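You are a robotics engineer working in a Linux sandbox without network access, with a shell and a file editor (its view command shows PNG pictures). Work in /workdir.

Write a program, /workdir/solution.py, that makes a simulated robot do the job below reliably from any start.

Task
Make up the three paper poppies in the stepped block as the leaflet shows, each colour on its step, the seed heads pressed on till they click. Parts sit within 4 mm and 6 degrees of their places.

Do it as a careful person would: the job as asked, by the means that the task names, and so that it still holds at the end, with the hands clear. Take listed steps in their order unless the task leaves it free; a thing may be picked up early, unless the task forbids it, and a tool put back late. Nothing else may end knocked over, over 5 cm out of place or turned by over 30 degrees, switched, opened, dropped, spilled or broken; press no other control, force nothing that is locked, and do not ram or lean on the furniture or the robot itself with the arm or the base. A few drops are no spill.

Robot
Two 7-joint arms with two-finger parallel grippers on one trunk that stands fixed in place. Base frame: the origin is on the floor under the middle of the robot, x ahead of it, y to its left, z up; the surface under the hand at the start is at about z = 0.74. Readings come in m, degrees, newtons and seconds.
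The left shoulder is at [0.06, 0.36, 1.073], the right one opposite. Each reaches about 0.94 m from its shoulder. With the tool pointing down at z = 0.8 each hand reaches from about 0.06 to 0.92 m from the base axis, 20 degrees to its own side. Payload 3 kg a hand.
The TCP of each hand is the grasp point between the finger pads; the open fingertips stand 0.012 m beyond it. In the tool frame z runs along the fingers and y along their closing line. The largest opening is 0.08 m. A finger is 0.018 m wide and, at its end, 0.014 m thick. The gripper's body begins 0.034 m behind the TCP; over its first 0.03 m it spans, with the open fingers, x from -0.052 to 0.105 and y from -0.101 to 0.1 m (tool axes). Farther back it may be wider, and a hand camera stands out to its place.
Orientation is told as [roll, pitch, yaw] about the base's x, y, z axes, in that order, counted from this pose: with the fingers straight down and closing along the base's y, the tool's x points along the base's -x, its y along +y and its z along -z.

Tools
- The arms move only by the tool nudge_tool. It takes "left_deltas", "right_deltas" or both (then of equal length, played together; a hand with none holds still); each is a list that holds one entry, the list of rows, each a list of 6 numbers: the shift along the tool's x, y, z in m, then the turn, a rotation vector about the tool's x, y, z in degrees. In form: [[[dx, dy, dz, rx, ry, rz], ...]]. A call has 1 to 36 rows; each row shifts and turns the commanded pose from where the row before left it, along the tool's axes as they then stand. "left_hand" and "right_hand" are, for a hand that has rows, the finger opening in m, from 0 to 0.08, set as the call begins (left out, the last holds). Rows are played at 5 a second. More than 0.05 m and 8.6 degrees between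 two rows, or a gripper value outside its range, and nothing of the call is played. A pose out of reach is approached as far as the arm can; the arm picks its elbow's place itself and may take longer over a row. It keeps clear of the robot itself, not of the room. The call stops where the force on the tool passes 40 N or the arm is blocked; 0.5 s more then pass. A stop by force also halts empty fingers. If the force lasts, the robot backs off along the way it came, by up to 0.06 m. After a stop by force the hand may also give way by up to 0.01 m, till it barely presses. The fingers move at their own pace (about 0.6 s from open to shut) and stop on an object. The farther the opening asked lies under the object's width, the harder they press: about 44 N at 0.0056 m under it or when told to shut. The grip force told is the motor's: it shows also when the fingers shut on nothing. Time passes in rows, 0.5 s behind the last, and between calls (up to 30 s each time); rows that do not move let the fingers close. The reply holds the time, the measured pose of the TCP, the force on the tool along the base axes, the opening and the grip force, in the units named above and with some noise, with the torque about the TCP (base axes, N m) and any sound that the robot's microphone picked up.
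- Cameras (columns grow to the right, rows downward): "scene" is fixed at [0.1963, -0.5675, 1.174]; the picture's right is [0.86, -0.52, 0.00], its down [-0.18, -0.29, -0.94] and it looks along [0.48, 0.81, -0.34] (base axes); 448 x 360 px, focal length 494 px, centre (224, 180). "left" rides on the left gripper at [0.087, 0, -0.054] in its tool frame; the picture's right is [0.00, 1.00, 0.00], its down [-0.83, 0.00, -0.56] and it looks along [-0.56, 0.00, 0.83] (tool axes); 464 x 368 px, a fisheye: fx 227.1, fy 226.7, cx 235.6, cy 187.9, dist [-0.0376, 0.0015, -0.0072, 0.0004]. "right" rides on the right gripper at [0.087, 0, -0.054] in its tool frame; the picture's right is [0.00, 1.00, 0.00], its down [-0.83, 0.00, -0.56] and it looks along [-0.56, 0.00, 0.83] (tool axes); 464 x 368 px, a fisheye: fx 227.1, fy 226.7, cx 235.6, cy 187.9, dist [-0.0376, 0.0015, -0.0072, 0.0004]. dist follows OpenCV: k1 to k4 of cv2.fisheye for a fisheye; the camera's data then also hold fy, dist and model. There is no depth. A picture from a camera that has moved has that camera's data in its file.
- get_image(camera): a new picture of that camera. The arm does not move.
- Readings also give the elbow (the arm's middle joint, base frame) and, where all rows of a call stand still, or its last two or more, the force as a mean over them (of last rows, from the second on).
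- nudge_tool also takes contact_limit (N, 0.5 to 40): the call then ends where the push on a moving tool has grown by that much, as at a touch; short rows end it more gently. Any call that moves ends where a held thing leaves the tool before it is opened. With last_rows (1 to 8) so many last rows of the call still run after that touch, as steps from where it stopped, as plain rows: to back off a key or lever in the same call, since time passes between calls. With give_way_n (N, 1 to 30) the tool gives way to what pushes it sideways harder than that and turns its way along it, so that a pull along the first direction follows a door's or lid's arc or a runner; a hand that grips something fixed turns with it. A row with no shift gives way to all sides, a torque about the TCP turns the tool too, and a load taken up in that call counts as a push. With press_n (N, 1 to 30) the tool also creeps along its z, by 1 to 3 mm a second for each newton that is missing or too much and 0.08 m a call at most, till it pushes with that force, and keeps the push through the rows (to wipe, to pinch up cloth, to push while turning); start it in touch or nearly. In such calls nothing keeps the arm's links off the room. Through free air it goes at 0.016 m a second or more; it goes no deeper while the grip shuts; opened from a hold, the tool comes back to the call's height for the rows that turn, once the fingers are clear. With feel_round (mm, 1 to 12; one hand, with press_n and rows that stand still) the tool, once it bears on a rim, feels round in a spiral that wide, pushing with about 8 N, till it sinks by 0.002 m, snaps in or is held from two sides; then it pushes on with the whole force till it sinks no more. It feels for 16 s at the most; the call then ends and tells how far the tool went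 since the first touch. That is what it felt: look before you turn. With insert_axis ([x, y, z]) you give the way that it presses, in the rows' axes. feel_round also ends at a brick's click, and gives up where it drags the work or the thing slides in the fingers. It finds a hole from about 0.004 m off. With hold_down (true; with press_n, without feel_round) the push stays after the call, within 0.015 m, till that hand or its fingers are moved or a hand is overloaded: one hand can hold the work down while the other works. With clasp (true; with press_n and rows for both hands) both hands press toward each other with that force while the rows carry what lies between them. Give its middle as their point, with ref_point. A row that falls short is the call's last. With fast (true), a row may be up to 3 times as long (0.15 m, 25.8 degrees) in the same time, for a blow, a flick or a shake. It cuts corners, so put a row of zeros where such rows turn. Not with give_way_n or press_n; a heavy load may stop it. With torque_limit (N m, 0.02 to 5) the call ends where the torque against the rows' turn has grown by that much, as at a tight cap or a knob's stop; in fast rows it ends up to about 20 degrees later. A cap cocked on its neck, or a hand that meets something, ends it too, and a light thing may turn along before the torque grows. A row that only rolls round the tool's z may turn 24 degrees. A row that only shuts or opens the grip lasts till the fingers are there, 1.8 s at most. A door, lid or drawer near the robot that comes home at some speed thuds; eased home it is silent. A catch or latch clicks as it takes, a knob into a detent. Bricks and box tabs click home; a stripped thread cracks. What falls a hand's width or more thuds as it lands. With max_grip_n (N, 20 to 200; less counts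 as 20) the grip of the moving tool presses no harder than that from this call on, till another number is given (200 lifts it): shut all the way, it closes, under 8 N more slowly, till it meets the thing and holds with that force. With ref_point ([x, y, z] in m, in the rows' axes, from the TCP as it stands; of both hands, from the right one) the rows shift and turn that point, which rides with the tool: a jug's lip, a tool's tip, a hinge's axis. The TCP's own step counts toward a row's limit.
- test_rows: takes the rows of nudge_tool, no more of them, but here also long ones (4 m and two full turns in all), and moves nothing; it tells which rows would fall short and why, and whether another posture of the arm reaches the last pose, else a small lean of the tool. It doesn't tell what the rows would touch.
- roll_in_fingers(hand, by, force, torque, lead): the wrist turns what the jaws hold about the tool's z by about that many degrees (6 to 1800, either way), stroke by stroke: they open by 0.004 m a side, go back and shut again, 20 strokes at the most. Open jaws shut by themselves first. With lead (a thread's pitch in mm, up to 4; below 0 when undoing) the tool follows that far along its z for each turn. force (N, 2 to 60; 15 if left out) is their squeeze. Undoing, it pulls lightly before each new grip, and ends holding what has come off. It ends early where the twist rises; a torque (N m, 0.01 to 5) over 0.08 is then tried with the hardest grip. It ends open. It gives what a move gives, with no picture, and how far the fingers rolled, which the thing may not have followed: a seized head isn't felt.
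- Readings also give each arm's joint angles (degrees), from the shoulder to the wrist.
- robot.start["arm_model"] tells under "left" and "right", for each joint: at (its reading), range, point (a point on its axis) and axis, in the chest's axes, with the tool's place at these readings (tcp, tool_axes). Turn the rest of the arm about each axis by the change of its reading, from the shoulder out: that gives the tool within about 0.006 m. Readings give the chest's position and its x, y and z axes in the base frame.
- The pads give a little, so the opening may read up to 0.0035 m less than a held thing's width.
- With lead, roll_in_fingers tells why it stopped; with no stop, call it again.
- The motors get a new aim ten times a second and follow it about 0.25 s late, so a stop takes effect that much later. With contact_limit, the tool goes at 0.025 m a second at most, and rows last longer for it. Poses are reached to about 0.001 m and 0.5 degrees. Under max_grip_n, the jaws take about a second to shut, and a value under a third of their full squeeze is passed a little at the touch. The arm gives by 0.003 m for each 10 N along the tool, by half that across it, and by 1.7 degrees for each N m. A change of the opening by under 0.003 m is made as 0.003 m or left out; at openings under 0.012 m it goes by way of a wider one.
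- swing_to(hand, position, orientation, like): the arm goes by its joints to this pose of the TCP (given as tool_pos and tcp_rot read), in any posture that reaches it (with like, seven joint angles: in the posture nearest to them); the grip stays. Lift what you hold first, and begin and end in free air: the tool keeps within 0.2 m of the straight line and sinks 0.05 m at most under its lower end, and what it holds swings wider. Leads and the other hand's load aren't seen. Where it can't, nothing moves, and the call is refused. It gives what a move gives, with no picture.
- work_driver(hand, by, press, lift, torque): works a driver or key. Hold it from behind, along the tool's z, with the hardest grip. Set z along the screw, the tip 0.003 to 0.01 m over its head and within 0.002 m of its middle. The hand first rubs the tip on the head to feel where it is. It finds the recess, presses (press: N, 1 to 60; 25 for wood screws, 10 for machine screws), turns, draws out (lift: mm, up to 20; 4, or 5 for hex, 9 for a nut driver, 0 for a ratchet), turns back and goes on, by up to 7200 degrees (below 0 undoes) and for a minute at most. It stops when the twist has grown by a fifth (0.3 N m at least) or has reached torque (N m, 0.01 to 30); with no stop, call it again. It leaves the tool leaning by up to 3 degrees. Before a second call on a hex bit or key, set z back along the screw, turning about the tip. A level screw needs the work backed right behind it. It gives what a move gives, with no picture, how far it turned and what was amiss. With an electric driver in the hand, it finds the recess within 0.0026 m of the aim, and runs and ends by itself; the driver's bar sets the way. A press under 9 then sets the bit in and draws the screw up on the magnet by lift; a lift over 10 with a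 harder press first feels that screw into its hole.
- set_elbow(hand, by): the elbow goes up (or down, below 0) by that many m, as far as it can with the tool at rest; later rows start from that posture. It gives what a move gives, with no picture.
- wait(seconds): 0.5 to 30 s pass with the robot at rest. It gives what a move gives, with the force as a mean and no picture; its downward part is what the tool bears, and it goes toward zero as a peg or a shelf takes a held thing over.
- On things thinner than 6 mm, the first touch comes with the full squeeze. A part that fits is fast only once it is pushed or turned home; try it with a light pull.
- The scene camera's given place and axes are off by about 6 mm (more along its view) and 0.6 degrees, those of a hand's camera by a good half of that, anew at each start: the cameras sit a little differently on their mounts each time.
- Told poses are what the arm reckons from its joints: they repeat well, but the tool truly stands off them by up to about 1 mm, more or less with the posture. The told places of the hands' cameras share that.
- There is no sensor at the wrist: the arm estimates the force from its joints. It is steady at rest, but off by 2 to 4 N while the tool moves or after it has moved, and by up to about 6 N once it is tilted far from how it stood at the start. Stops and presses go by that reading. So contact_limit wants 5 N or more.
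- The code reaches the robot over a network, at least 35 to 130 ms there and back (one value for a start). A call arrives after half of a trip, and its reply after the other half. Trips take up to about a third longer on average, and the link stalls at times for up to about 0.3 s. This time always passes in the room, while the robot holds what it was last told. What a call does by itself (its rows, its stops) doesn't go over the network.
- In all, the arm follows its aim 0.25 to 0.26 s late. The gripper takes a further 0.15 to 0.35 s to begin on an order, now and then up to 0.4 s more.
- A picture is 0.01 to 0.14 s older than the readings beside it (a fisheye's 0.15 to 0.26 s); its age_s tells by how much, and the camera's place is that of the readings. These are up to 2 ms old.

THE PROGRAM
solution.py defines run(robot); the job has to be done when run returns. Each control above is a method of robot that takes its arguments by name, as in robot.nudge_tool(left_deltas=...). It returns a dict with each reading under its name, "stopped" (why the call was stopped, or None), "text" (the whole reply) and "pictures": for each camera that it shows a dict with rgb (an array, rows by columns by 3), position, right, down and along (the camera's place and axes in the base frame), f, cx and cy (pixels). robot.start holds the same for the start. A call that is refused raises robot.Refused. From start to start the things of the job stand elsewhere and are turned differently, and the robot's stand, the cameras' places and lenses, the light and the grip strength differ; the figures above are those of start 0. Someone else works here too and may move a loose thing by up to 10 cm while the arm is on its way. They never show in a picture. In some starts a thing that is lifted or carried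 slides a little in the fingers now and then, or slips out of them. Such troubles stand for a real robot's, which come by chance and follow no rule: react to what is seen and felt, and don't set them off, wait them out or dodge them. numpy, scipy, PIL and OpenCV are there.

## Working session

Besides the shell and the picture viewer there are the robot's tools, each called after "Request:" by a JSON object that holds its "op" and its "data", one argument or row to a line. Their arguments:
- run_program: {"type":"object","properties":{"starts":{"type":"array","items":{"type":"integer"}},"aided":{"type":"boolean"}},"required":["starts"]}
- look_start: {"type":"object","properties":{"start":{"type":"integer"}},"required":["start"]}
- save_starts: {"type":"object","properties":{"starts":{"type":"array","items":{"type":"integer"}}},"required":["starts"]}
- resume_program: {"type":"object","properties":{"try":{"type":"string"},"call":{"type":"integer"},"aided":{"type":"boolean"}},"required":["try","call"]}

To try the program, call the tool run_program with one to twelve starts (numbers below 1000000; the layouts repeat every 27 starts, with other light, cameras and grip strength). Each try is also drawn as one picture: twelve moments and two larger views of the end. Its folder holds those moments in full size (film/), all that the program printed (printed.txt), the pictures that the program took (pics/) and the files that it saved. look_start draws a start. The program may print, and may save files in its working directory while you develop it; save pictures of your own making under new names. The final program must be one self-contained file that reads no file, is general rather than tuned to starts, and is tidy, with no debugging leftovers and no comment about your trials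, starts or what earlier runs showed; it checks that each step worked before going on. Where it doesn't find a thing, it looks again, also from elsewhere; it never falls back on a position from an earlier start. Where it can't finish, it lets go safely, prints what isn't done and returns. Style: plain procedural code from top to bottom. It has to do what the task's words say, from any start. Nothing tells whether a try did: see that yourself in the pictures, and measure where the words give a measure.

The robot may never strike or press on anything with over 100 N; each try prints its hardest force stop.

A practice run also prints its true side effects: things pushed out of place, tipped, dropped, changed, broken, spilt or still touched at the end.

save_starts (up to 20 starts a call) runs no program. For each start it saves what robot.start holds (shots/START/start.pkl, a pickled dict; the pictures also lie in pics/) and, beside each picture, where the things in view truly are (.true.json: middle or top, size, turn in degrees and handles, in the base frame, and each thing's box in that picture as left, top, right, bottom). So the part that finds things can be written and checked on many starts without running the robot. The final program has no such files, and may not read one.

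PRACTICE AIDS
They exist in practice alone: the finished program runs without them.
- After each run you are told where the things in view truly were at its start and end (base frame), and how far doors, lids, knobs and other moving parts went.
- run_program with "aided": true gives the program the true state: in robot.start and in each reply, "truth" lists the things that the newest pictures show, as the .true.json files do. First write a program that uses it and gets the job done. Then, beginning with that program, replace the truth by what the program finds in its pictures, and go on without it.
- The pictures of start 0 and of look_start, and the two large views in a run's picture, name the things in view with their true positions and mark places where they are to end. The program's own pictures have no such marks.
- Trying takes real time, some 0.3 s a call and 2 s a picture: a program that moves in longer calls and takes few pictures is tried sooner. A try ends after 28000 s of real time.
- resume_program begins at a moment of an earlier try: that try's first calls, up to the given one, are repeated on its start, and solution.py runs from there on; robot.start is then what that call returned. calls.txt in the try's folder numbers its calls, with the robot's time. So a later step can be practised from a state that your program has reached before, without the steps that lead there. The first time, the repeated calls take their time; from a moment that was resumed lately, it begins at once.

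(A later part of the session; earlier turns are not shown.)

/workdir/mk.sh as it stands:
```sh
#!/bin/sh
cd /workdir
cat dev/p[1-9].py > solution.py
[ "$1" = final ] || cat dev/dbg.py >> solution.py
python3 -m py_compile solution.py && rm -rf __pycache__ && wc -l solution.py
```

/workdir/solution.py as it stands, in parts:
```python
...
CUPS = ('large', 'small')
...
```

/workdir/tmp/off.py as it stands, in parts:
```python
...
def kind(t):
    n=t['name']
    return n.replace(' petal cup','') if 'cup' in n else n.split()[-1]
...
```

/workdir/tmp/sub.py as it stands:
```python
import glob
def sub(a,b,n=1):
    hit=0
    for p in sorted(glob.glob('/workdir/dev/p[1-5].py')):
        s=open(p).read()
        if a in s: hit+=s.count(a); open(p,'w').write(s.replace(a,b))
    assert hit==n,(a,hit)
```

```bash
cd /workdir; cat dev/p5.py
```

```text
# ---------------------------------------------------------------- the survey

SURVEY = {'left': [(0.42, 0.3, 0), (0.42, 0.55, 0), (0.74, 0.55, 0), (0.79, 0.42, 180), (0.78, 0.14, 180),
                   (0.7, 0.2, 0), (0.42, 0.08, 0)],
          'right': [(0.42, -0.15, 0), (0.6, 0.0, 0), (0.78, -0.12, 180), (0.74, -0.15, 0)]}
FOUND = 0.38


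def in_hand(job):
    """The held part as a thing in the room, in a list that is empty if nothing is held."""
    held = job['held']
    return [{'kind': held['kind'], 'pose': tool(job, held['hand']) @ held['pose']}] if held else []


def look_round(job, shift, sideways):
    """Views from both hands all over the table; a hand that holds a part stays that much higher."""
    views = []
    for hand, places in SURVEY.items():
        park(job, OTHER[hand])
        held = job['held'] if job['held'] and job['held']['hand'] == hand else None
        lift = facts(held['kind'])['grip'] if held else 0
        shots = []
        for x, y, yaw in places:
            axes = tool_axes(-SIDE[hand] * (yaw + (90 - yaw) * sideways))
            travel(job, hand, frame([x + shift[0] - 0.5 * lift, y + shift[1], 1.05 + lift], axes))
            shots.append((snapshot(job, hand), tool(job, hand), in_hand(job)))
        if hand not in job['mount']:
            pictures = [shot[0] for shot in shots]
            job['wood'][hand] = np.median(pictures[0]['rgb'][20:200, 90:380], (0, 1))
            job['mount'][hand], match = camera_mount(pictures, job['wood'][hand])
            if match < FOUND:
                job['mount'][hand] = CAMERA
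        views += [hide_things(view_of(job, hand, picture, pose, opening_of(job, hand)), things)
                  for picture, pose, things in shots]
    return views


def still_needed(job):
    kinds = [kind for step in range(3) for kind in recipe(step)[len(job['built'][step]):]]
    for thing in in_hand(job):
        kinds.remove(thing['kind'])
    return kinds


def without_flowers(job, views):
    built = [thing for step in range(3) for thing in flower(job, step, job['built'][step])]
    return [hide_things(view, built) for view in views]


def find_block(job, views):
    """The block's pose, or None. It is looked for first where it was, since flowers hide much of it."""
    guesses = [pose for pose, _ in detect('block', views) if pose[0, 3] > 0.35]
    if 'block' in job:
        guesses = [job['block']] + [pose for pose in guesses if apart(pose, job['block']) < 0.15]
    for guess in guesses:
        pose, match = fit_resting('block', guess, without_flowers({**job, 'block': guess}, nearest_views(views, guess)))
        if match > FOUND:
            return pose
    return None


def find_loose(job, views):
    """The parts that are still needed.

    Heads come last, since a well-lit leaf looks like a head on its end; one upside down looks like any dark hole,
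    so it has to match better.
    """
    views = without_flowers(job, views)
    needed, parts = still_needed(job), []
    for kind in sorted(dict.fromkeys(needed), key=lambda kind: kind == 'head'):
        leaves = widened(relief(part for part in parts if part['kind'] == 'collar'), 1)
        found = []
        for pose, match in detect(kind, views, [part['pose'] for part in job['loose'] if part['kind'] == kind]):
            on_leaf = kind == 'head' and leaves[tuple(cells(middle(kind, pose)))] > 0
            needs = 0.65 if pose[2, 2] < -0.9 else FOUND
            if match > needs and not on_leaf and all(apart(pose, other) > 0.015 for other in found):
                found.append(pose)
        parts += [{'kind': kind, 'pose': pose} for pose in found[:needed.count(kind)]]
    return parts


def survey(job):
    """Finds the block, the loose parts and what else is in the way; looks from elsewhere while some are missing."""
    views = []
    for shift, sideways in (((0, 0), 0), ((-0.06, -0.05), 0.5), ((-0.03, 0.05), 1)):
        views += look_round(job, shift, sideways)
        block = find_block(job, views)
        if block is not None:
            job['block'] = block
            job['loose'] = find_loose(job, views)
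            if len(job['loose']) == len(still_needed(job)):
                break
    if block is None:
        raise Trouble('the block is not to be seen')
    job.setdefault('builder', 'left' if job['block'][1, 3] > 0 else 'right')
    stems = sorted((part['pose'][:3, 3] for part in job['loose'] if part['kind'] == 'stem'), key=lambda foot: foot[1])
    if len(stems) == 3:
        rack = frame([*stems[1][:2], TABLE], turn('z', heading(stems[2] - stems[0])))
        job['fixtures'] = [{'kind': 'rack', 'pose': rack}]
    job['unknown'] = unknown_things(views, things_there(job))
    job['bare'] = from_above(views, 'table', 0) > 0
    job['surveyed'] = True


# ---------------------------------------------------------------- taking parts up and setting them down

def close_look(part, views):
    """The pose of a loose part from close views."""
    kind, pose = part['kind'], part['pose']
    guesses = [pose]
    if len(views) == 1:
        guesses += resting_guesses(kind, middle(kind, pose)[:2], heading(pose[:3, 2 if kind == 'head' else 0]))
    found, match = max((fit_resting(kind, guess, views, 12) for guess in guesses), key=lambda tried: tried[1])
    if match < FOUND or np.linalg.norm(middle(kind, found) - middle(kind, pose)) > 0.015:
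        raise Trouble(f'the {kind} is not where it was')
    return found


def nearest_grasp(part, like, for_building):
    return min((pose for pose, _ in grasps(part, for_building)), key=lambda pose: np.linalg.norm(pose - like))


def holds(job):
    least, most = facts(job['held']['kind'])['holding']
    return least < opening_of(job, job['held']['hand']) < most


def check_hold(job):
    if not holds(job):
        raise Trouble(f"the {job['held']['kind']} is not in the hand")


def grip(job, hand, part, grasp, views, for_building):
    """Brings the fingers round a part, looks once more and closes them. For a mere shift a shallow grip will do."""
    kind, how = part['kind'], facts(part['kind'])
    short = feel_to(job, hand, grasp)
    if short > (0.003 if for_building else 0.005):
        raise Trouble(f'something is in the way at the {kind}')
    part['pose'] = close_look(part, [*views, look(job, hand)])
    if short < 0.002:
        settle(job, hand, frame(nearest_grasp(part, grasp, for_building)[:3, 3], grasp[:3, :3]))
    width = set_fingers(job, hand, how['shut'], how['force'])
    if not how['holding'][0] < width < how['holding'][1]:
        set_fingers(job, hand, how['free'])
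        raise Trouble(f'the fingers missed the {kind}')
    job['loose'] = [other for other in job['loose'] if other is not part]
    job['held'] = {'kind': kind, 'hand': hand, 'pose': np.linalg.inv(tool(job, hand)) @ part['pose'],
                   'rested': part['pose'], 'taken_at': tool(job, hand), 'for_building': for_building}


def take_up(job, part, rated, for_building, way=UP):
    """Takes a loose part with the first of the rated grasps that the arm reaches; the hand stays empty if none."""
    how = facts(part['kind'])
    for _, hand, planned in rated[:12]:
        park(job, OTHER[hand])
        if in_reach(job, hand, planned):
            break
    else:
        return
    job['tried'].append(planned)
    travel(job, hand, shifted(planned, way * 0.04), opening=how['free'], max_grip_n=how['force'])
    views = [look(job, hand)]
    part['pose'] = close_look(part, views)
    grasp = nearest_grasp(part, planned, for_building)
    if max(angle(grasp[:3, k], planned[:3, k]) for k in (1, 2)) > 20:
        return
    move(job, hand, shifted(grasp, way * 0.034))
    try:
        grip(job, hand, part, grasp, views, for_building)
        job['tried'].pop()
    finally:
        move(job, hand, shifted(tool(job, hand), way * 0.04), step=0.01)
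    check_hold(job)


def let_go(job, spot):
    """Lowers the held part till the tool is at this pose, and leaves it there."""
    hand, how = job['held']['hand'], facts(job['held']['kind'])
    travel(job, hand, shifted(spot, UP * 0.03))
    check_hold(job)
    if feel_to(job, hand, shifted(spot, UP * 0.001)) > 0.018:
        job['surveyed'] = False
        raise Trouble('the spot is not free')
    set_fingers(job, hand, how['free'])
    job['held'] = None
    move(job, hand, shifted(spot, UP * 0.045), step=0.015)


def set_down(job):
    """Puts the held part on a free spot; a head that stood on end is tipped, so that it comes to lie."""
    held = job['held']
    part = {'kind': held['kind'], 'pose': held['rested']}
    if on_end(part):
        pivot = frame(middle('head', held['rested']), held['taken_at'][:3, :3])
        part['pose'] = pivot @ frame(rotation=turn('y', -50)) @ np.linalg.inv(pivot) @ held['rested']
    park(job, OTHER[held['hand']])
    spot = free_spot(job, held['hand'], part, held['pose'])
    job['tried'].append(spot)
    let_go(job, spot)
    job['tried'].pop()
    part['pose'] = spot @ held['pose']
    job['loose'].append(part)
    part['pose'] = close_look(part, [look(job, held['hand'])])


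def relocate(job, part):
    """Moves a part to a free spot. Where no hand can come down on it, one comes in slantwise, toward the block."""
    job['moves'][part['kind']] += 1
    way, rated = UP, rated_grasps(job, part, surroundings(things_there(job, part)), False)
    if not rated:
        across = job['block'][:3, 1]
        way = UP + 0.75 * across * np.sign(across @ (part['pose'] - job['block'])[:3, 3])
        rated = sheltered_grasps(job, part, way)
    take_up(job, part, rated, False, way)
    if job['held']:
        set_down(job)


def make_room(job, kind):
    """Moves the parts to free spots that could not be taken up well where they lie."""
    for part in list(job['loose']):
        if job['moves'][part['kind']] < 6 and should_move(job, part, part['kind'] == kind):
            relocate(job, part)


def fetch(job, kind, step):
    """Takes up the handiest part of a kind for building; if none can be taken so, moves one."""
    choices = [(part, building_grasps(job, part, step)) for part in job['loose'] if part['kind'] == kind]
    if not choices:
        raise Trouble(f'no {kind} is to be seen')
    choices.sort(key=lambda choice: -choice[1][0][0] if choice[1] else np.inf)
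    for part, rated in choices:
        pose = part['pose']
        take_up(job, part, rated, True)
        if job['held'] or part['pose'] is not pose:
            return
    if kind != 'stem':
        relocate(job, choices[0][0])


# ---------------------------------------------------------------- building

PLANTED = [(lathe((4.3, 24), (4.3, 112)), 'green'), *SHAPES['stem'][1:]]
SPIRAL = np.array([turn('z', 137.5 * k) @ [0.65 * (k % 16) ** 0.5, 0, 0] for k in range(48)])


def tipped(a, b):
    """The least rotation that brings direction a to direction b."""
    return Rotation.align_vectors([b], [a])[0].as_matrix()


def squared(kind, pose):
    """A part's pose in the hand once the pads have centred it."""
    point = carry(pose, UP * facts(kind)['grip'])
    return frame(point * [1, 0, 1], tipped(pose[:3, 2], pose[:3, 2] * [1, 0, 1])) @ frame(-point) @ pose


def measure_hold(job, views, slide=1):
    """Fits the held part in the hand's own axes: it may have slid, swung or spun between the pads."""
    held = job['held']
    kind = held['kind']
    views = [{**view, 'pose': job['mount'][held['hand']]} for view in without_flowers(job, views)]
    last, shape = squared(kind, held['pose']), SHAPES[kind]
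    grip = frame(carry(last, UP * facts(kind)['grip']))
    spins = (0,) if kind in ('stem', 'head') else (-10, 0, 10)
    twist = np.array([0.3, 1.5, max(spins) / 2])
    pose, match = fit(shape, last, views, np.array([0.3, 0.3, slide]), twist, about=grip, reach=10)
    if match < 0.5:
        guesses = [grip @ frame([0, 0, drop], turn('zy', [spin, swing])) @ np.linalg.inv(grip) @ last
                   for drop in (0, 0.004, 0.008) for swing in (-8, 0, 8) for spin in spins]
        other, better = best_fit(shape, guesses, views, np.array([1, 0.3, 2]), 2 * twist, about=grip)
        if better > match + 0.25:
            pose, match = other, better
    if match < 0.3:
        raise Trouble(f'the {kind} does not sit in the hand as it should')
    held['pose'] = pose


def hand_over(job):
    """The other hand holds the head by its black end; the builder takes it by the top.

    A head that has swung between the pads would be taken over askew, so it is set down and taken up afresh.
    """
    held, taker = job['held'], job['builder']
    giver = OTHER[taker]
    park(job, taker)
    travel(job, giver, frame((0.45, 0, 1.0), tool_axes(-90 * SIDE[giver], -45)))
    check_hold(job)
    expected = tool(job, giver) @ squared('head', held['pose'])
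    axes = tool_axes(-90 * SIDE[taker], -45)
    grasp = frame(carry(expected, HEAD_TOP), tipped(axes[:, 2], -expected[:3, 2]) @ axes)
    views = []
    for aside in (-0.02, 0.02):
        move(job, taker, grasp @ frame([0, aside, -0.045]), opening=0.034)
        views.append(look(job, taker))
    head, match = fit(PALE_END, expected, views, 2, 0.5, about=grasp, reach=24)
    if match < 0.15 or abs((head - expected)[:3, 3] @ views[0]['pose'][:3, 1]) > 0.0035:
        held['for_building'] = False
        raise Trouble('the head does not sit in the hand as it should')
    grasp = frame(carry(head, HEAD_TOP), grasp[:3, :3])
    settle(job, taker, grasp @ frame([0, 0, -0.018]))
    if feel_to(job, taker, grasp) > 0.003 or not 0.013 < set_fingers(job, taker, 0, 200) < 0.02:
        set_fingers(job, taker, 0.034)
        move(job, taker, grasp @ frame([0, 0, -0.08]), step=0.02)
        raise Trouble('the fingers missed the head')
    held.update(hand=taker, pose=np.linalg.inv(tool(job, taker)) @ head)
    set_fingers(job, giver, 0.034)
    move(job, taker, grasp @ frame([0, 0, -0.08]), step=0.02)
    check_hold(job)
    park(job, giver)


def find_mouth(job, step, views):
    """Where the next part has to enter: the step's hole, or the tip of the stem that stands in it."""
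    built = job['built'][step]
    if not built:
        block, match = fit_resting('block', job['block'], views)
        if match > FOUND:
            job['block'] = block
            hole = frame(carry(block, HOLES[step]))
            pose, match = fit([(lathe((4.7, 0)), 'hole')], hole, views, np.array([1, 1, 0.3]), 0, reach=4)
        point = np.zeros(3)
    elif len(built) < 3:
        shape = PLANTED + [(carry(frame(UP * 0.05), SHAPES['collar'][0][0]), 'green')] * (len(built) - 1)
        pose, match = fit(shape, seat_of(job, 'stem', step), views, np.array([1.5, 1.5, 0.4]), np.array([1, 1, 0]))
        point = UP * PARTS['collar']['meets']
    else:
        guesses = [seat_of(job, built[2], step, spin=spin) for spin in (0, 24, 48)]
        pose, match = best_fit(SHAPES[built[2]][:-1], guesses, views, np.array([3, 3, 0.4]), np.array([1, 1, 20]),
                               about=frame(seat_of(job, 'head', step, 'meets')[:3, 3]))
        point = UP * (PARTS['large']['meets'] - PARTS['large']['seat'])
    if match < 0.4:
        job['surveyed'] = False
        raise Trouble(f'the {COLOURS[step]} flower is not where it was')
    return carry(pose, point)


def clicked(job):
    return any('snap' in sound or 'click' in sound for sound in job['heard'])


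def press_home(job, hand, top):
    """Presses a head on with the shut fingertips, in small steps till it clicks, and eases off."""
    touch = frame(top + UP * 0.012, tool(job, hand)[:3, :3])
    set_fingers(job, hand, 0)
    move(job, hand, shifted(touch, UP * 0.02))
    settle(job, hand, shifted(touch, UP * 0.006))
    resting = job['reply'][hand + '_contact_force'][2]

    def push(by):
        pose = tool(job, hand)
        goal = shifted(pose, [*(top[:2] - pose[:2, 3]) / 2, -by])
        play(job, hand, rows_through(hand, [pose, goal], 0.0015) + STILL * 2)
        job['aim'][hand] = tool(job, hand)
        return job['reply'][hand + '_contact_force'][2] - resting

    for _ in range(20):
        force = push(0.002)
        if clicked(job) or force > 34 or tool(job, hand)[2, 3] < touch[2, 3] - 0.008:
            break
    for _ in range(8):
        if force > 2:
            force = push(-0.004)
    move(job, hand, shifted(touch, UP * 0.035), step=0.01, opening=0.03)
    return clicked(job)


def off_turn(job, kind, step, pose):
    """Degrees by which a part has to be turned on its stem to sit as the leaflet shows; stems and heads are round."""
    if kind in ('stem', 'head'):
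        return 0
    seats = [seat_of(job, kind, step, spin=spin) for spin in facts(kind)['spins']]
    return min((heading(pose[:3, :3].T @ seat[:3, 0]) for seat in seats), key=abs)


def check_seated(job, kind, step):
    """Looks at a part that should sit on its stem, from two places over it, or else from a third.

    Returns how far it has to be turned, and for a small cup also how far the large one under it has to.
    """
    outer, hand = recipe(step)[2] if kind.startswith('small') else kind, job['builder']
    shape = {'stem': PLANTED, 'head': PALE_END}.get(outer, SHAPES[outer])
    seat, above = seat_of(job, outer, step), job['aim'][hand]
    guesses = [seat_of(job, outer, step, spin=spin) for spin in (0, 24, -24)]
    views = [look(job, hand)]
    for aside in (-0.025, 0.025):
        move(job, hand, above @ frame([0, aside, 0]))
        views = [views[-1], look(job, hand)]
        pose, match = best_fit(shape, guesses, views, np.array([2, 2, 2]), np.array([2, 2, 15]))
        if match > 0.4 and np.linalg.norm(pose[:3, 3] - seat[:3, 3]) < 0.006 and angle(pose[:3, 2], UP) < 8:
            if kind == outer:
                return off_turn(job, kind, step, pose), 0
            inner, shows = inner_cup(pose, views)
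            if shows > 0.025:
                return off_turn(job, kind, step, inner), off_turn(job, outer, step, pose)
    raise Trouble(f'the {kind} does not sit on the {COLOURS[step]} flower')


def set_straight(job, kind, step, release, axis, miss, under):
    """Turns back a part that has spun as it was let go. The hand grips again at that height, a collar by the stem.

    A large cup is dragged round by bearing on it with the small one; not all the way, since the stem follows a little.
    """
    hand, how = job['builder'], facts(kind)
    around = surroundings(things_there(job, but_step=step))
    for _ in range(4):
        drag = 0.7 * under if abs(under) > 4 else 0
        if abs(miss) < 3.2 and not drag:
            return
        ways = [[spun(release, axis, aside + by) for by in (0, miss)] for aside in (0, -15, 15, -30, 30, -45, 45)]
        ratings = [min(rate(job, hand, pose, how['loose'], around) for pose in way) for way in ways]
        start, end = ways[np.argmax(np.round(ratings))]
        move(job, hand, shifted(start, UP * 0.045))
        if feel_to(job, hand, shifted(start, -UP * 0.0013)) > 0.003:
            raise Trouble(f'something is in the way at the {kind}')
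        try:
            set_fingers(job, hand, how['shut'], how['force'])
            dragged = spun(start, axis, drag)
            if drag:
                move(job, hand, shifted(start, -UP * 0.003), step=0.01)
                move(job, hand, shifted(dragged, -UP * 0.003), step=0.01)
            move(job, hand, shifted(dragged, UP * 0.003), shifted(end, UP * 0.003), step=0.01)
            settle(job, hand, end)
        finally:
            set_fingers(job, hand, how['loose'])
        move(job, hand, shifted(end, UP * 0.045), step=0.01)
        miss, under = check_seated(job, kind, step)
    if max(abs(miss), abs(under)) > 5:
        job['undone'].append(f'a part of the {COLOURS[step]} flower is not turned as the leaflet shows')


def sight(job, step, entry, slide):
    """Measures the held part and finds its mouth, from two places over it."""
    held = job['held']
    hand = held['hand']
    over = shifted(entry, UP * 0.026) @ np.linalg.inv(squared(held['kind'], held['pose']))
    views = []
    for aside in (-0.025, 0.025):
        go = travel if apart(tool(job, hand), over) > 0.03 or tool(job, hand)[2, 3] > CRUISE - 0.01 else move
        go(job, hand, over @ frame([0, aside, 0]))
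        views.append(look(job, hand))
    check_hold(job)
    measure_hold(job, views, slide)
    return find_mouth(job, step, [hide_things(view, [{**held, 'pose': view['tool'] @ held['pose']}]) for view in views])


def foot(job):
    return in_hand(job)[0]['pose'][:3, 3]


def steer(job, point):
    """Shifts the held part's foot to a point; that may take a few goes, since the wrist sticks a little."""
    hand = job['held']['hand']
    for _ in range(3):
        if np.linalg.norm((point - foot(job)) * [1, 1, 0.3]) > 0.35 * MM:
            move(job, hand, shifted(job['aim'][hand], point - foot(job)), step=0.01)


def slip_on(job, step, mouth, offsets):
    """Tries to lower the held part from over its mouth to where it is let go; returns whether it got there.

    At the tight place it is only pushed 4 mm on, which the arm's give turns into a light tap if it is off.
    The tap tells the foot's true height, and the next one is made at the next offset.
    A cup must hang free when it is let go, or it spins what it bears on: so its rise from the table counts too.
    """
    held = job['held']
    hand, how = held['hand'], facts(held['kind'])
    tight, end = (mouth + UP * (how[place] - how['meets']) for place in ('tight', 'let_go'))
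    rise = HOLES[step, 2] - PARTS['stem']['meets'] + how['let_go']
    lowest = held['taken_at'][2, 3] + rise if held['kind'].startswith(CUPS) else TABLE

    def lower_to(height):
        drop = min(foot(job)[2] - height, tool(job, hand)[2, 3] - lowest)
        feel_to(job, hand, shifted(job['aim'][hand], -UP * drop))
        return foot(job)[2] - height < 0.004

    if how['tight'] < how['meets'] and not lower_to(tight[2] + 0.003):
        return False
    for offset in offsets:
        steer(job, tight + offset + UP * 0.003)
        over = job['aim'][hand]
        pushed = shifted(over, UP * (tight[2] - 0.004 - foot(job)[2]))
        stopped = play(job, hand, rows_through(hand, [over, pushed], 0.002) + STILL * 2)
        job['aim'][hand] = tool(job, hand) if stopped else pushed
        if foot(job)[2] < tight[2] - 0.002 and lower_to(end[2]):
            return True
        early = foot(job)[2] - tight[2]
        if stopped or not holds(job) or not -0.005 < early < 0.008:
            break
        held['pose'] = shifted(held['pose'], -early * UP @ tool(job, hand)[:3, :3])
        move(job, hand, shifted(over, UP * early), step=0.01)
    return False


def put_on(job, step):
    held = job['held']
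    kind, hand, how = held['kind'], held['hand'], facts(held['kind'])
    rating, spin = best_spin(job, kind, step, held['pose'], surroundings(things_there(job, but_step=step)))
    if rating == -np.inf:
        held['for_building'] = kind in ('stem', 'head')
        raise Trouble(f'the hand cannot bring the {kind} to its place')
    entry, (rounds, taps) = seat_of(job, kind, step, 'meets', spin), how['taps']
    park(job, OTHER[hand])
    job['heard'].clear()
    for k in range(rounds):
        mouth = sight(job, step, entry, 0.3 if k else 1)
        over = frame(mouth + UP * 0.003, entry[:3, :3]) @ np.linalg.inv(held['pose'])
        move(job, hand, shifted(over, UP * 0.015))
        move(job, hand, over, step=0.01)
        if slip_on(job, step, mouth, how['play'] * SPIRAL[k * taps:][:taps]):
            break
        move(job, hand, shifted(tool(job, hand), UP * (mouth[2] + 0.02 - foot(job)[2])), step=0.01)
    else:
        held['for_building'] = kind in ('stem', 'head')
        raise Trouble(f'the {kind} does not go on')
    check_hold(job)
    if len(job['built'][step]) < 3:
        measure_hold(job, [look(job, hand)])
        if np.linalg.norm((foot(job) - mouth)[:2]) > 0.006:
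            raise Trouble(f'the {kind} went past its place')
    miss = off_turn(job, kind, step, in_hand(job)[0]['pose'])
    if abs(miss) > 1.5:
        move(job, hand, spun(job['aim'][hand], foot(job), miss))
    release, axis = tool(job, hand), foot(job)
    set_fingers(job, hand, how['loose'])
    job['held'] = None
    move(job, hand, shifted(release, UP * 0.045), step=0.01)
    misses = check_seated(job, kind, step)
    job['built'][step].append(kind)
    set_straight(job, kind, step, release, axis, *misses)
    if kind == 'head':
        top = mouth + HEAD_TOP + UP * (how['seat'] + 0.0015 - how['meets'])
        if not any(press_home(job, hand, top) for _ in range(2)):
            job['undone'].append(f'the head of the {COLOURS[step]} flower did not click')


def add_part(job, kind, step, ahead):
    if not job['surveyed']:
        survey(job)
    if job['held'] and not job['held']['for_building']:
        set_down(job)
    for _ in range(3):
        if not job['held'] and ahead:
            make_room(job, kind)
        if not job['held']:
            fetch(job, kind, step)
    if not job['held']:
        raise Trouble(f'no hand can get at the {kind}')
    if job['held']['hand'] != job['builder']:
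        hand_over(job)
    put_on(job, step)


def recover(job):
    """Lifts the hands clear after a trouble. With nothing in hand, the table has to be looked over anew."""
    for hand in SIDE:
        head_for(job, hand, [aloft(hand, tool(job, hand))], 0.015)
    if job['held'] and not holds(job):
        job['held'] = None
    if not job['held']:
        job['surveyed'] = False


def build(job, kind, step):
    """Adds a part, with new attempts after troubles; returns whether it is on."""
    for attempt in range(6):
        try:
            add_part(job, kind, step, attempt < 3)
            return True
        except (Trouble, job['robot'].Refused) as trouble:
            print(f'{kind}: {trouble}')
            recover(job)
            if kind in job['built'][step]:
                job['undone'].append(f'the {kind} of the {COLOURS[step]} flower may not be home')
                return True
    return False


def clear_away(job):
    """Puts back what is still held, and takes the hands out of the way."""
    try:
        if job['held']:
            park(job, OTHER[job['held']['hand']])
            let_go(job, job['held']['taken_at'])
        for hand in SIDE:
            park(job, hand)
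    except (Trouble, job['robot'].Refused) as trouble:
        job['undone'].append(f'the hands are not clear: {trouble}')


def run(robot):
    job = {'robot': robot, 'reply': robot.start, 'heard': [], 'mount': {}, 'wood': {}, 'surveyed': False,
           'loose': [], 'fixtures': [], 'unknown': [], 'tried': [], 'held': None, 'moves': Counter(),
           'built': [[], [], []], 'undone': []}
    job['aim'] = {hand: tool(job, hand) for hand in SIDE}
    for layer, step in ((layer, step) for layer in range(5) for step in (2, 1, 0)):
        kind = recipe(step)[layer]
        if not build(job, kind, step):
            job['undone'].append(f'the {kind} of the {COLOURS[step]} flower is not on, nor what comes after it')
            break
    clear_away(job)
    print('Not done: ' + '; '.join(job['undone']) if job['undone'] else 'The three poppies are made up.')
```

```bash
cd /workdir/tmp; python3 - <<'EOF'
from sub import sub
sub("""        drawback = abs(lean) / 8 + back / 0.006 + 1.5 * askew
""", """        last_resort = kind.startswith(CUPS) and pitch > 30
        drawback = abs(lean) / 8 + back / 0.006 + 1.5 * askew + 7 * last_resort
""")
EOF
cd /workdir; ./mk.sh; grep -n "last_resort" solution.py; cat dev/dbg.py | head -80
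```

```text
1515 solution.py
737:        last_resort = kind.startswith(CUPS) and pitch > 30
738:        drawback = abs(lean) / 8 + back / 0.006 + 1.5 * askew + 7 * last_resort


# ================================================================ DEV ONLY
import pickle, time, sys
np.set_printoptions(precision=1, suppress=True, linewidth=200)
LOG = open('log.txt', 'w'); DBG = {'n': 0, 'truth': None, 'calls': 0}
def log(*a):
    print(*a, file=LOG); LOG.flush()
def wrap(name, before=None, after=None):
    f = globals()[name]
    def g(*a, **k):
        if before: before(*a, **k)
        r = f(*a, **k)
        if after: after(r, *a, **k)
        return r
    globals()[name] = g
def tkind(t):
    n = t['name']
    return n.replace(' petal cup', '') if 'cup' in n else n.split()[-1]
def snapshot(job, hand):
    r = job['robot'].get_image(camera=hand); p = r['pictures'][hand]
    DBG['n'] += 1; DBG['truth'] = r.get('truth')
    st = {k: v for k, v in job['reply'].items() if k not in ('pictures', 'truth')}
    keep = {k: v for k, v in job.items() if k in ('mount', 'wood', 'held', 'built', 'block', 'loose', 'fixtures', 'builder')}
    pickle.dump({'pic': p, 'truth': r.get('truth'), 'state': st, 'hand': hand, 'job': keep, 'why': [f.name for f in __import__('traceback').extract_stack()][-5:]}, open('p%03d.pkl' % DBG['n'], 'wb'))
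    log('  pic', DBG['n'], hand)
    return p
def vs(kind, pose):
    if not DBG['truth']: return ''
    c = carry(pose, UP * {'stem': .0685, 'collar': .011, 'head': .0155, 'large': .0145, 'small': .0135}.get(kind.split()[0], .027))
    ts = [t for t in DBG['truth'] if tkind(t) == kind]
    if not ts: return 'no truth'
    t = min(ts, key=lambda t: np.linalg.norm(c - t['centre']))
    ax = pose[:3, 2] if kind == 'head' else pose[:3, 0]
    return f"est-true {(c - t['centre']) * 1000} tilt {angle(pose[:3, 2], UP):.1f}/{t['tilt']} yaw {heading(ax):.0f}/{t['yaw']}"
def a_play(r, job, hand, rows, opening=None, **o):
    DBG['calls'] += 1
    rp = job['reply']
    ex = [l for l in rp['text'].split('\n') if not l.startswith(('left_', 'right_', 'chest', 'time_s', 'pictures', 'left joints', 'right joints', 'stopped in'))]
    log(f"    t={rp['time_s']:.0f} {hand[0]} n={len(rows)} {[f.name for f in __import__('traceback').extract_stack() if f.name not in ('g','head_for','a_play')][-1]}", np.array(rp[hand + '_tool_pos']) * 1000, rp[hand + '_tcp_rot'], 'F', rp[hand + '_contact_force'], 'op', rp[hand + '_opening'], (r or '')[:110], ex or '')
wrap('play', after=a_play)
def a_fit(r, *a, **k): DBG['match'] = r[1]
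wrap('fit', after=a_fit); wrap('best_fit', after=a_fit); wrap('fit_resting', after=a_fit)
def a_rest(r, *a, **k): DBG['best'] = max(DBG.get('best', 0), r[1])
wrap('fit_resting', after=a_rest)
wrap('close_look', lambda *a: DBG.update(best=0), after=lambda r, part, views: log(f"  close {part['kind']} v{len(views)} m{max(DBG['match'], DBG['best']):.2f} moved {(r[:3, 3] - part['pose'][:3, 3]) * 1000}", vs(part['kind'], r)))
def b_hold(job, views, *a): DBG['h0'] = squared(job['held']['kind'], job['held']['pose'])
def a_hold(r, job, views, *a):
    h = job['held']; d = h['pose'][:3, 3] - DBG['h0'][:3, 3]
    log(f"  hold {h['kind']} m{DBG['match']:.2f} at {h['pose'][:3, 3] * 1000} change {d * 1000} {angle(h['pose'][:3, 2], DBG['h0'][:3, 2]):.1f}deg", vs(h['kind'], tool(job, h['hand']) @ h['pose']))
wrap('measure_hold', b_hold, a_hold)
wrap('find_mouth', after=lambda r, job, step, views: log(f"  mouth m{DBG['match']:.2f} {r * 1000} off nominal {(r - seat_of(job, job['held']['kind'], step, 'meets')[:3, 3]) * 1000}"))
def a_off(r, job, kind, step, pose):
    if not job['held']: log(f"  seated m{DBG['match']:.2f}", kind, vs(kind, pose), 'miss %.1f' % r)
wrap('off_turn', after=a_off)
def b_slip(job, step, mouth, offsets): DBG['taps'] = 0
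def a_steer(r, job, point): DBG['taps'] = DBG.get('taps', 0) + 1; DBG['off'] = (foot(job) - point) * 1000
wrap('steer', after=a_steer)
wrap('slip_on', b_slip, lambda r, job, step, mouth, offsets: log('  probe', job['held']['kind'].split()[0], r, 'taps', DBG['taps'], 'off', offsets[min(DBG['taps'], len(offsets)) - 1][:2] * 1000, 'err', DBG['off'], 'z %.1f' % ((foot(job)[2] - mouth[2]) * 1000)))
wrap('take_up', lambda job, part, rated, b, *w: log(f"TAKE {part['kind']} at {part['pose'][:3, 3] * 1000} build={b} {w}", [(round(float(r), 1), h[0], round(heading(p[:3, 1]) - 90), round(angle(p[:3, 2], -UP))) for r, h, p in rated[:3]]))
wrap('put_on', lambda job, step: log('PUT', job['held']['kind'], step, 'call', DBG['calls']))
wrap('set_down', lambda job: log('DOWN', job['held']['kind']))
wrap('hand_over', lambda job: log('OVER'))
wrap('feel_to', after=lambda r, job, hand, goal: log(f'  feel short {(tool(job, hand)[:3, 3] - goal[:3, 3]) * 1000}'))
wrap('survey', lambda job: log('SURVEY'), lambda r, job: log('SURVEYED', len(job['loose']), 'of', len(still_needed(job)), [np.round((job['mount'][h] - CAMERA)[:3, 3] * 1000, 1) for h in SIDE]))
_init = Trouble.__init__
Trouble.__init__ = lambda self, m: (log('TROUBLE', m, 'match', DBG.get('match')), _init(self, m))[1]
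wrap('run', after=lambda r, robot: print('cpu', round(time.process_time()), 'pics', DBG['n'], 'calls', DBG['calls']))


wrap('press_home', after=lambda r, job, *a: log('  pressed', r, job['heard']))
def resumed(robot):
    job = {'robot': robot, 'reply': robot.start, 'heard': [], 'unknown': [], 'tried': [], 'moves': Counter(), 'undone': [], 'surveyed': True,
           'bare': np.ones(GRID.shape[:2], bool)}
    job.update(pickle.loads(JOB))
    job['unknown'] = [np.zeros(GRID.shape[:2], np.float32)] * 4
    job['aim'] = {hand: tool(job, hand) for hand in SIDE}
    return job
def tr(kinds, near=None):
    return [(tkind(t), tuple(int(round(c * 1000)) for c in t['centre']), int(t['yaw']), t['tilt']) for t in DBG['truth']
```

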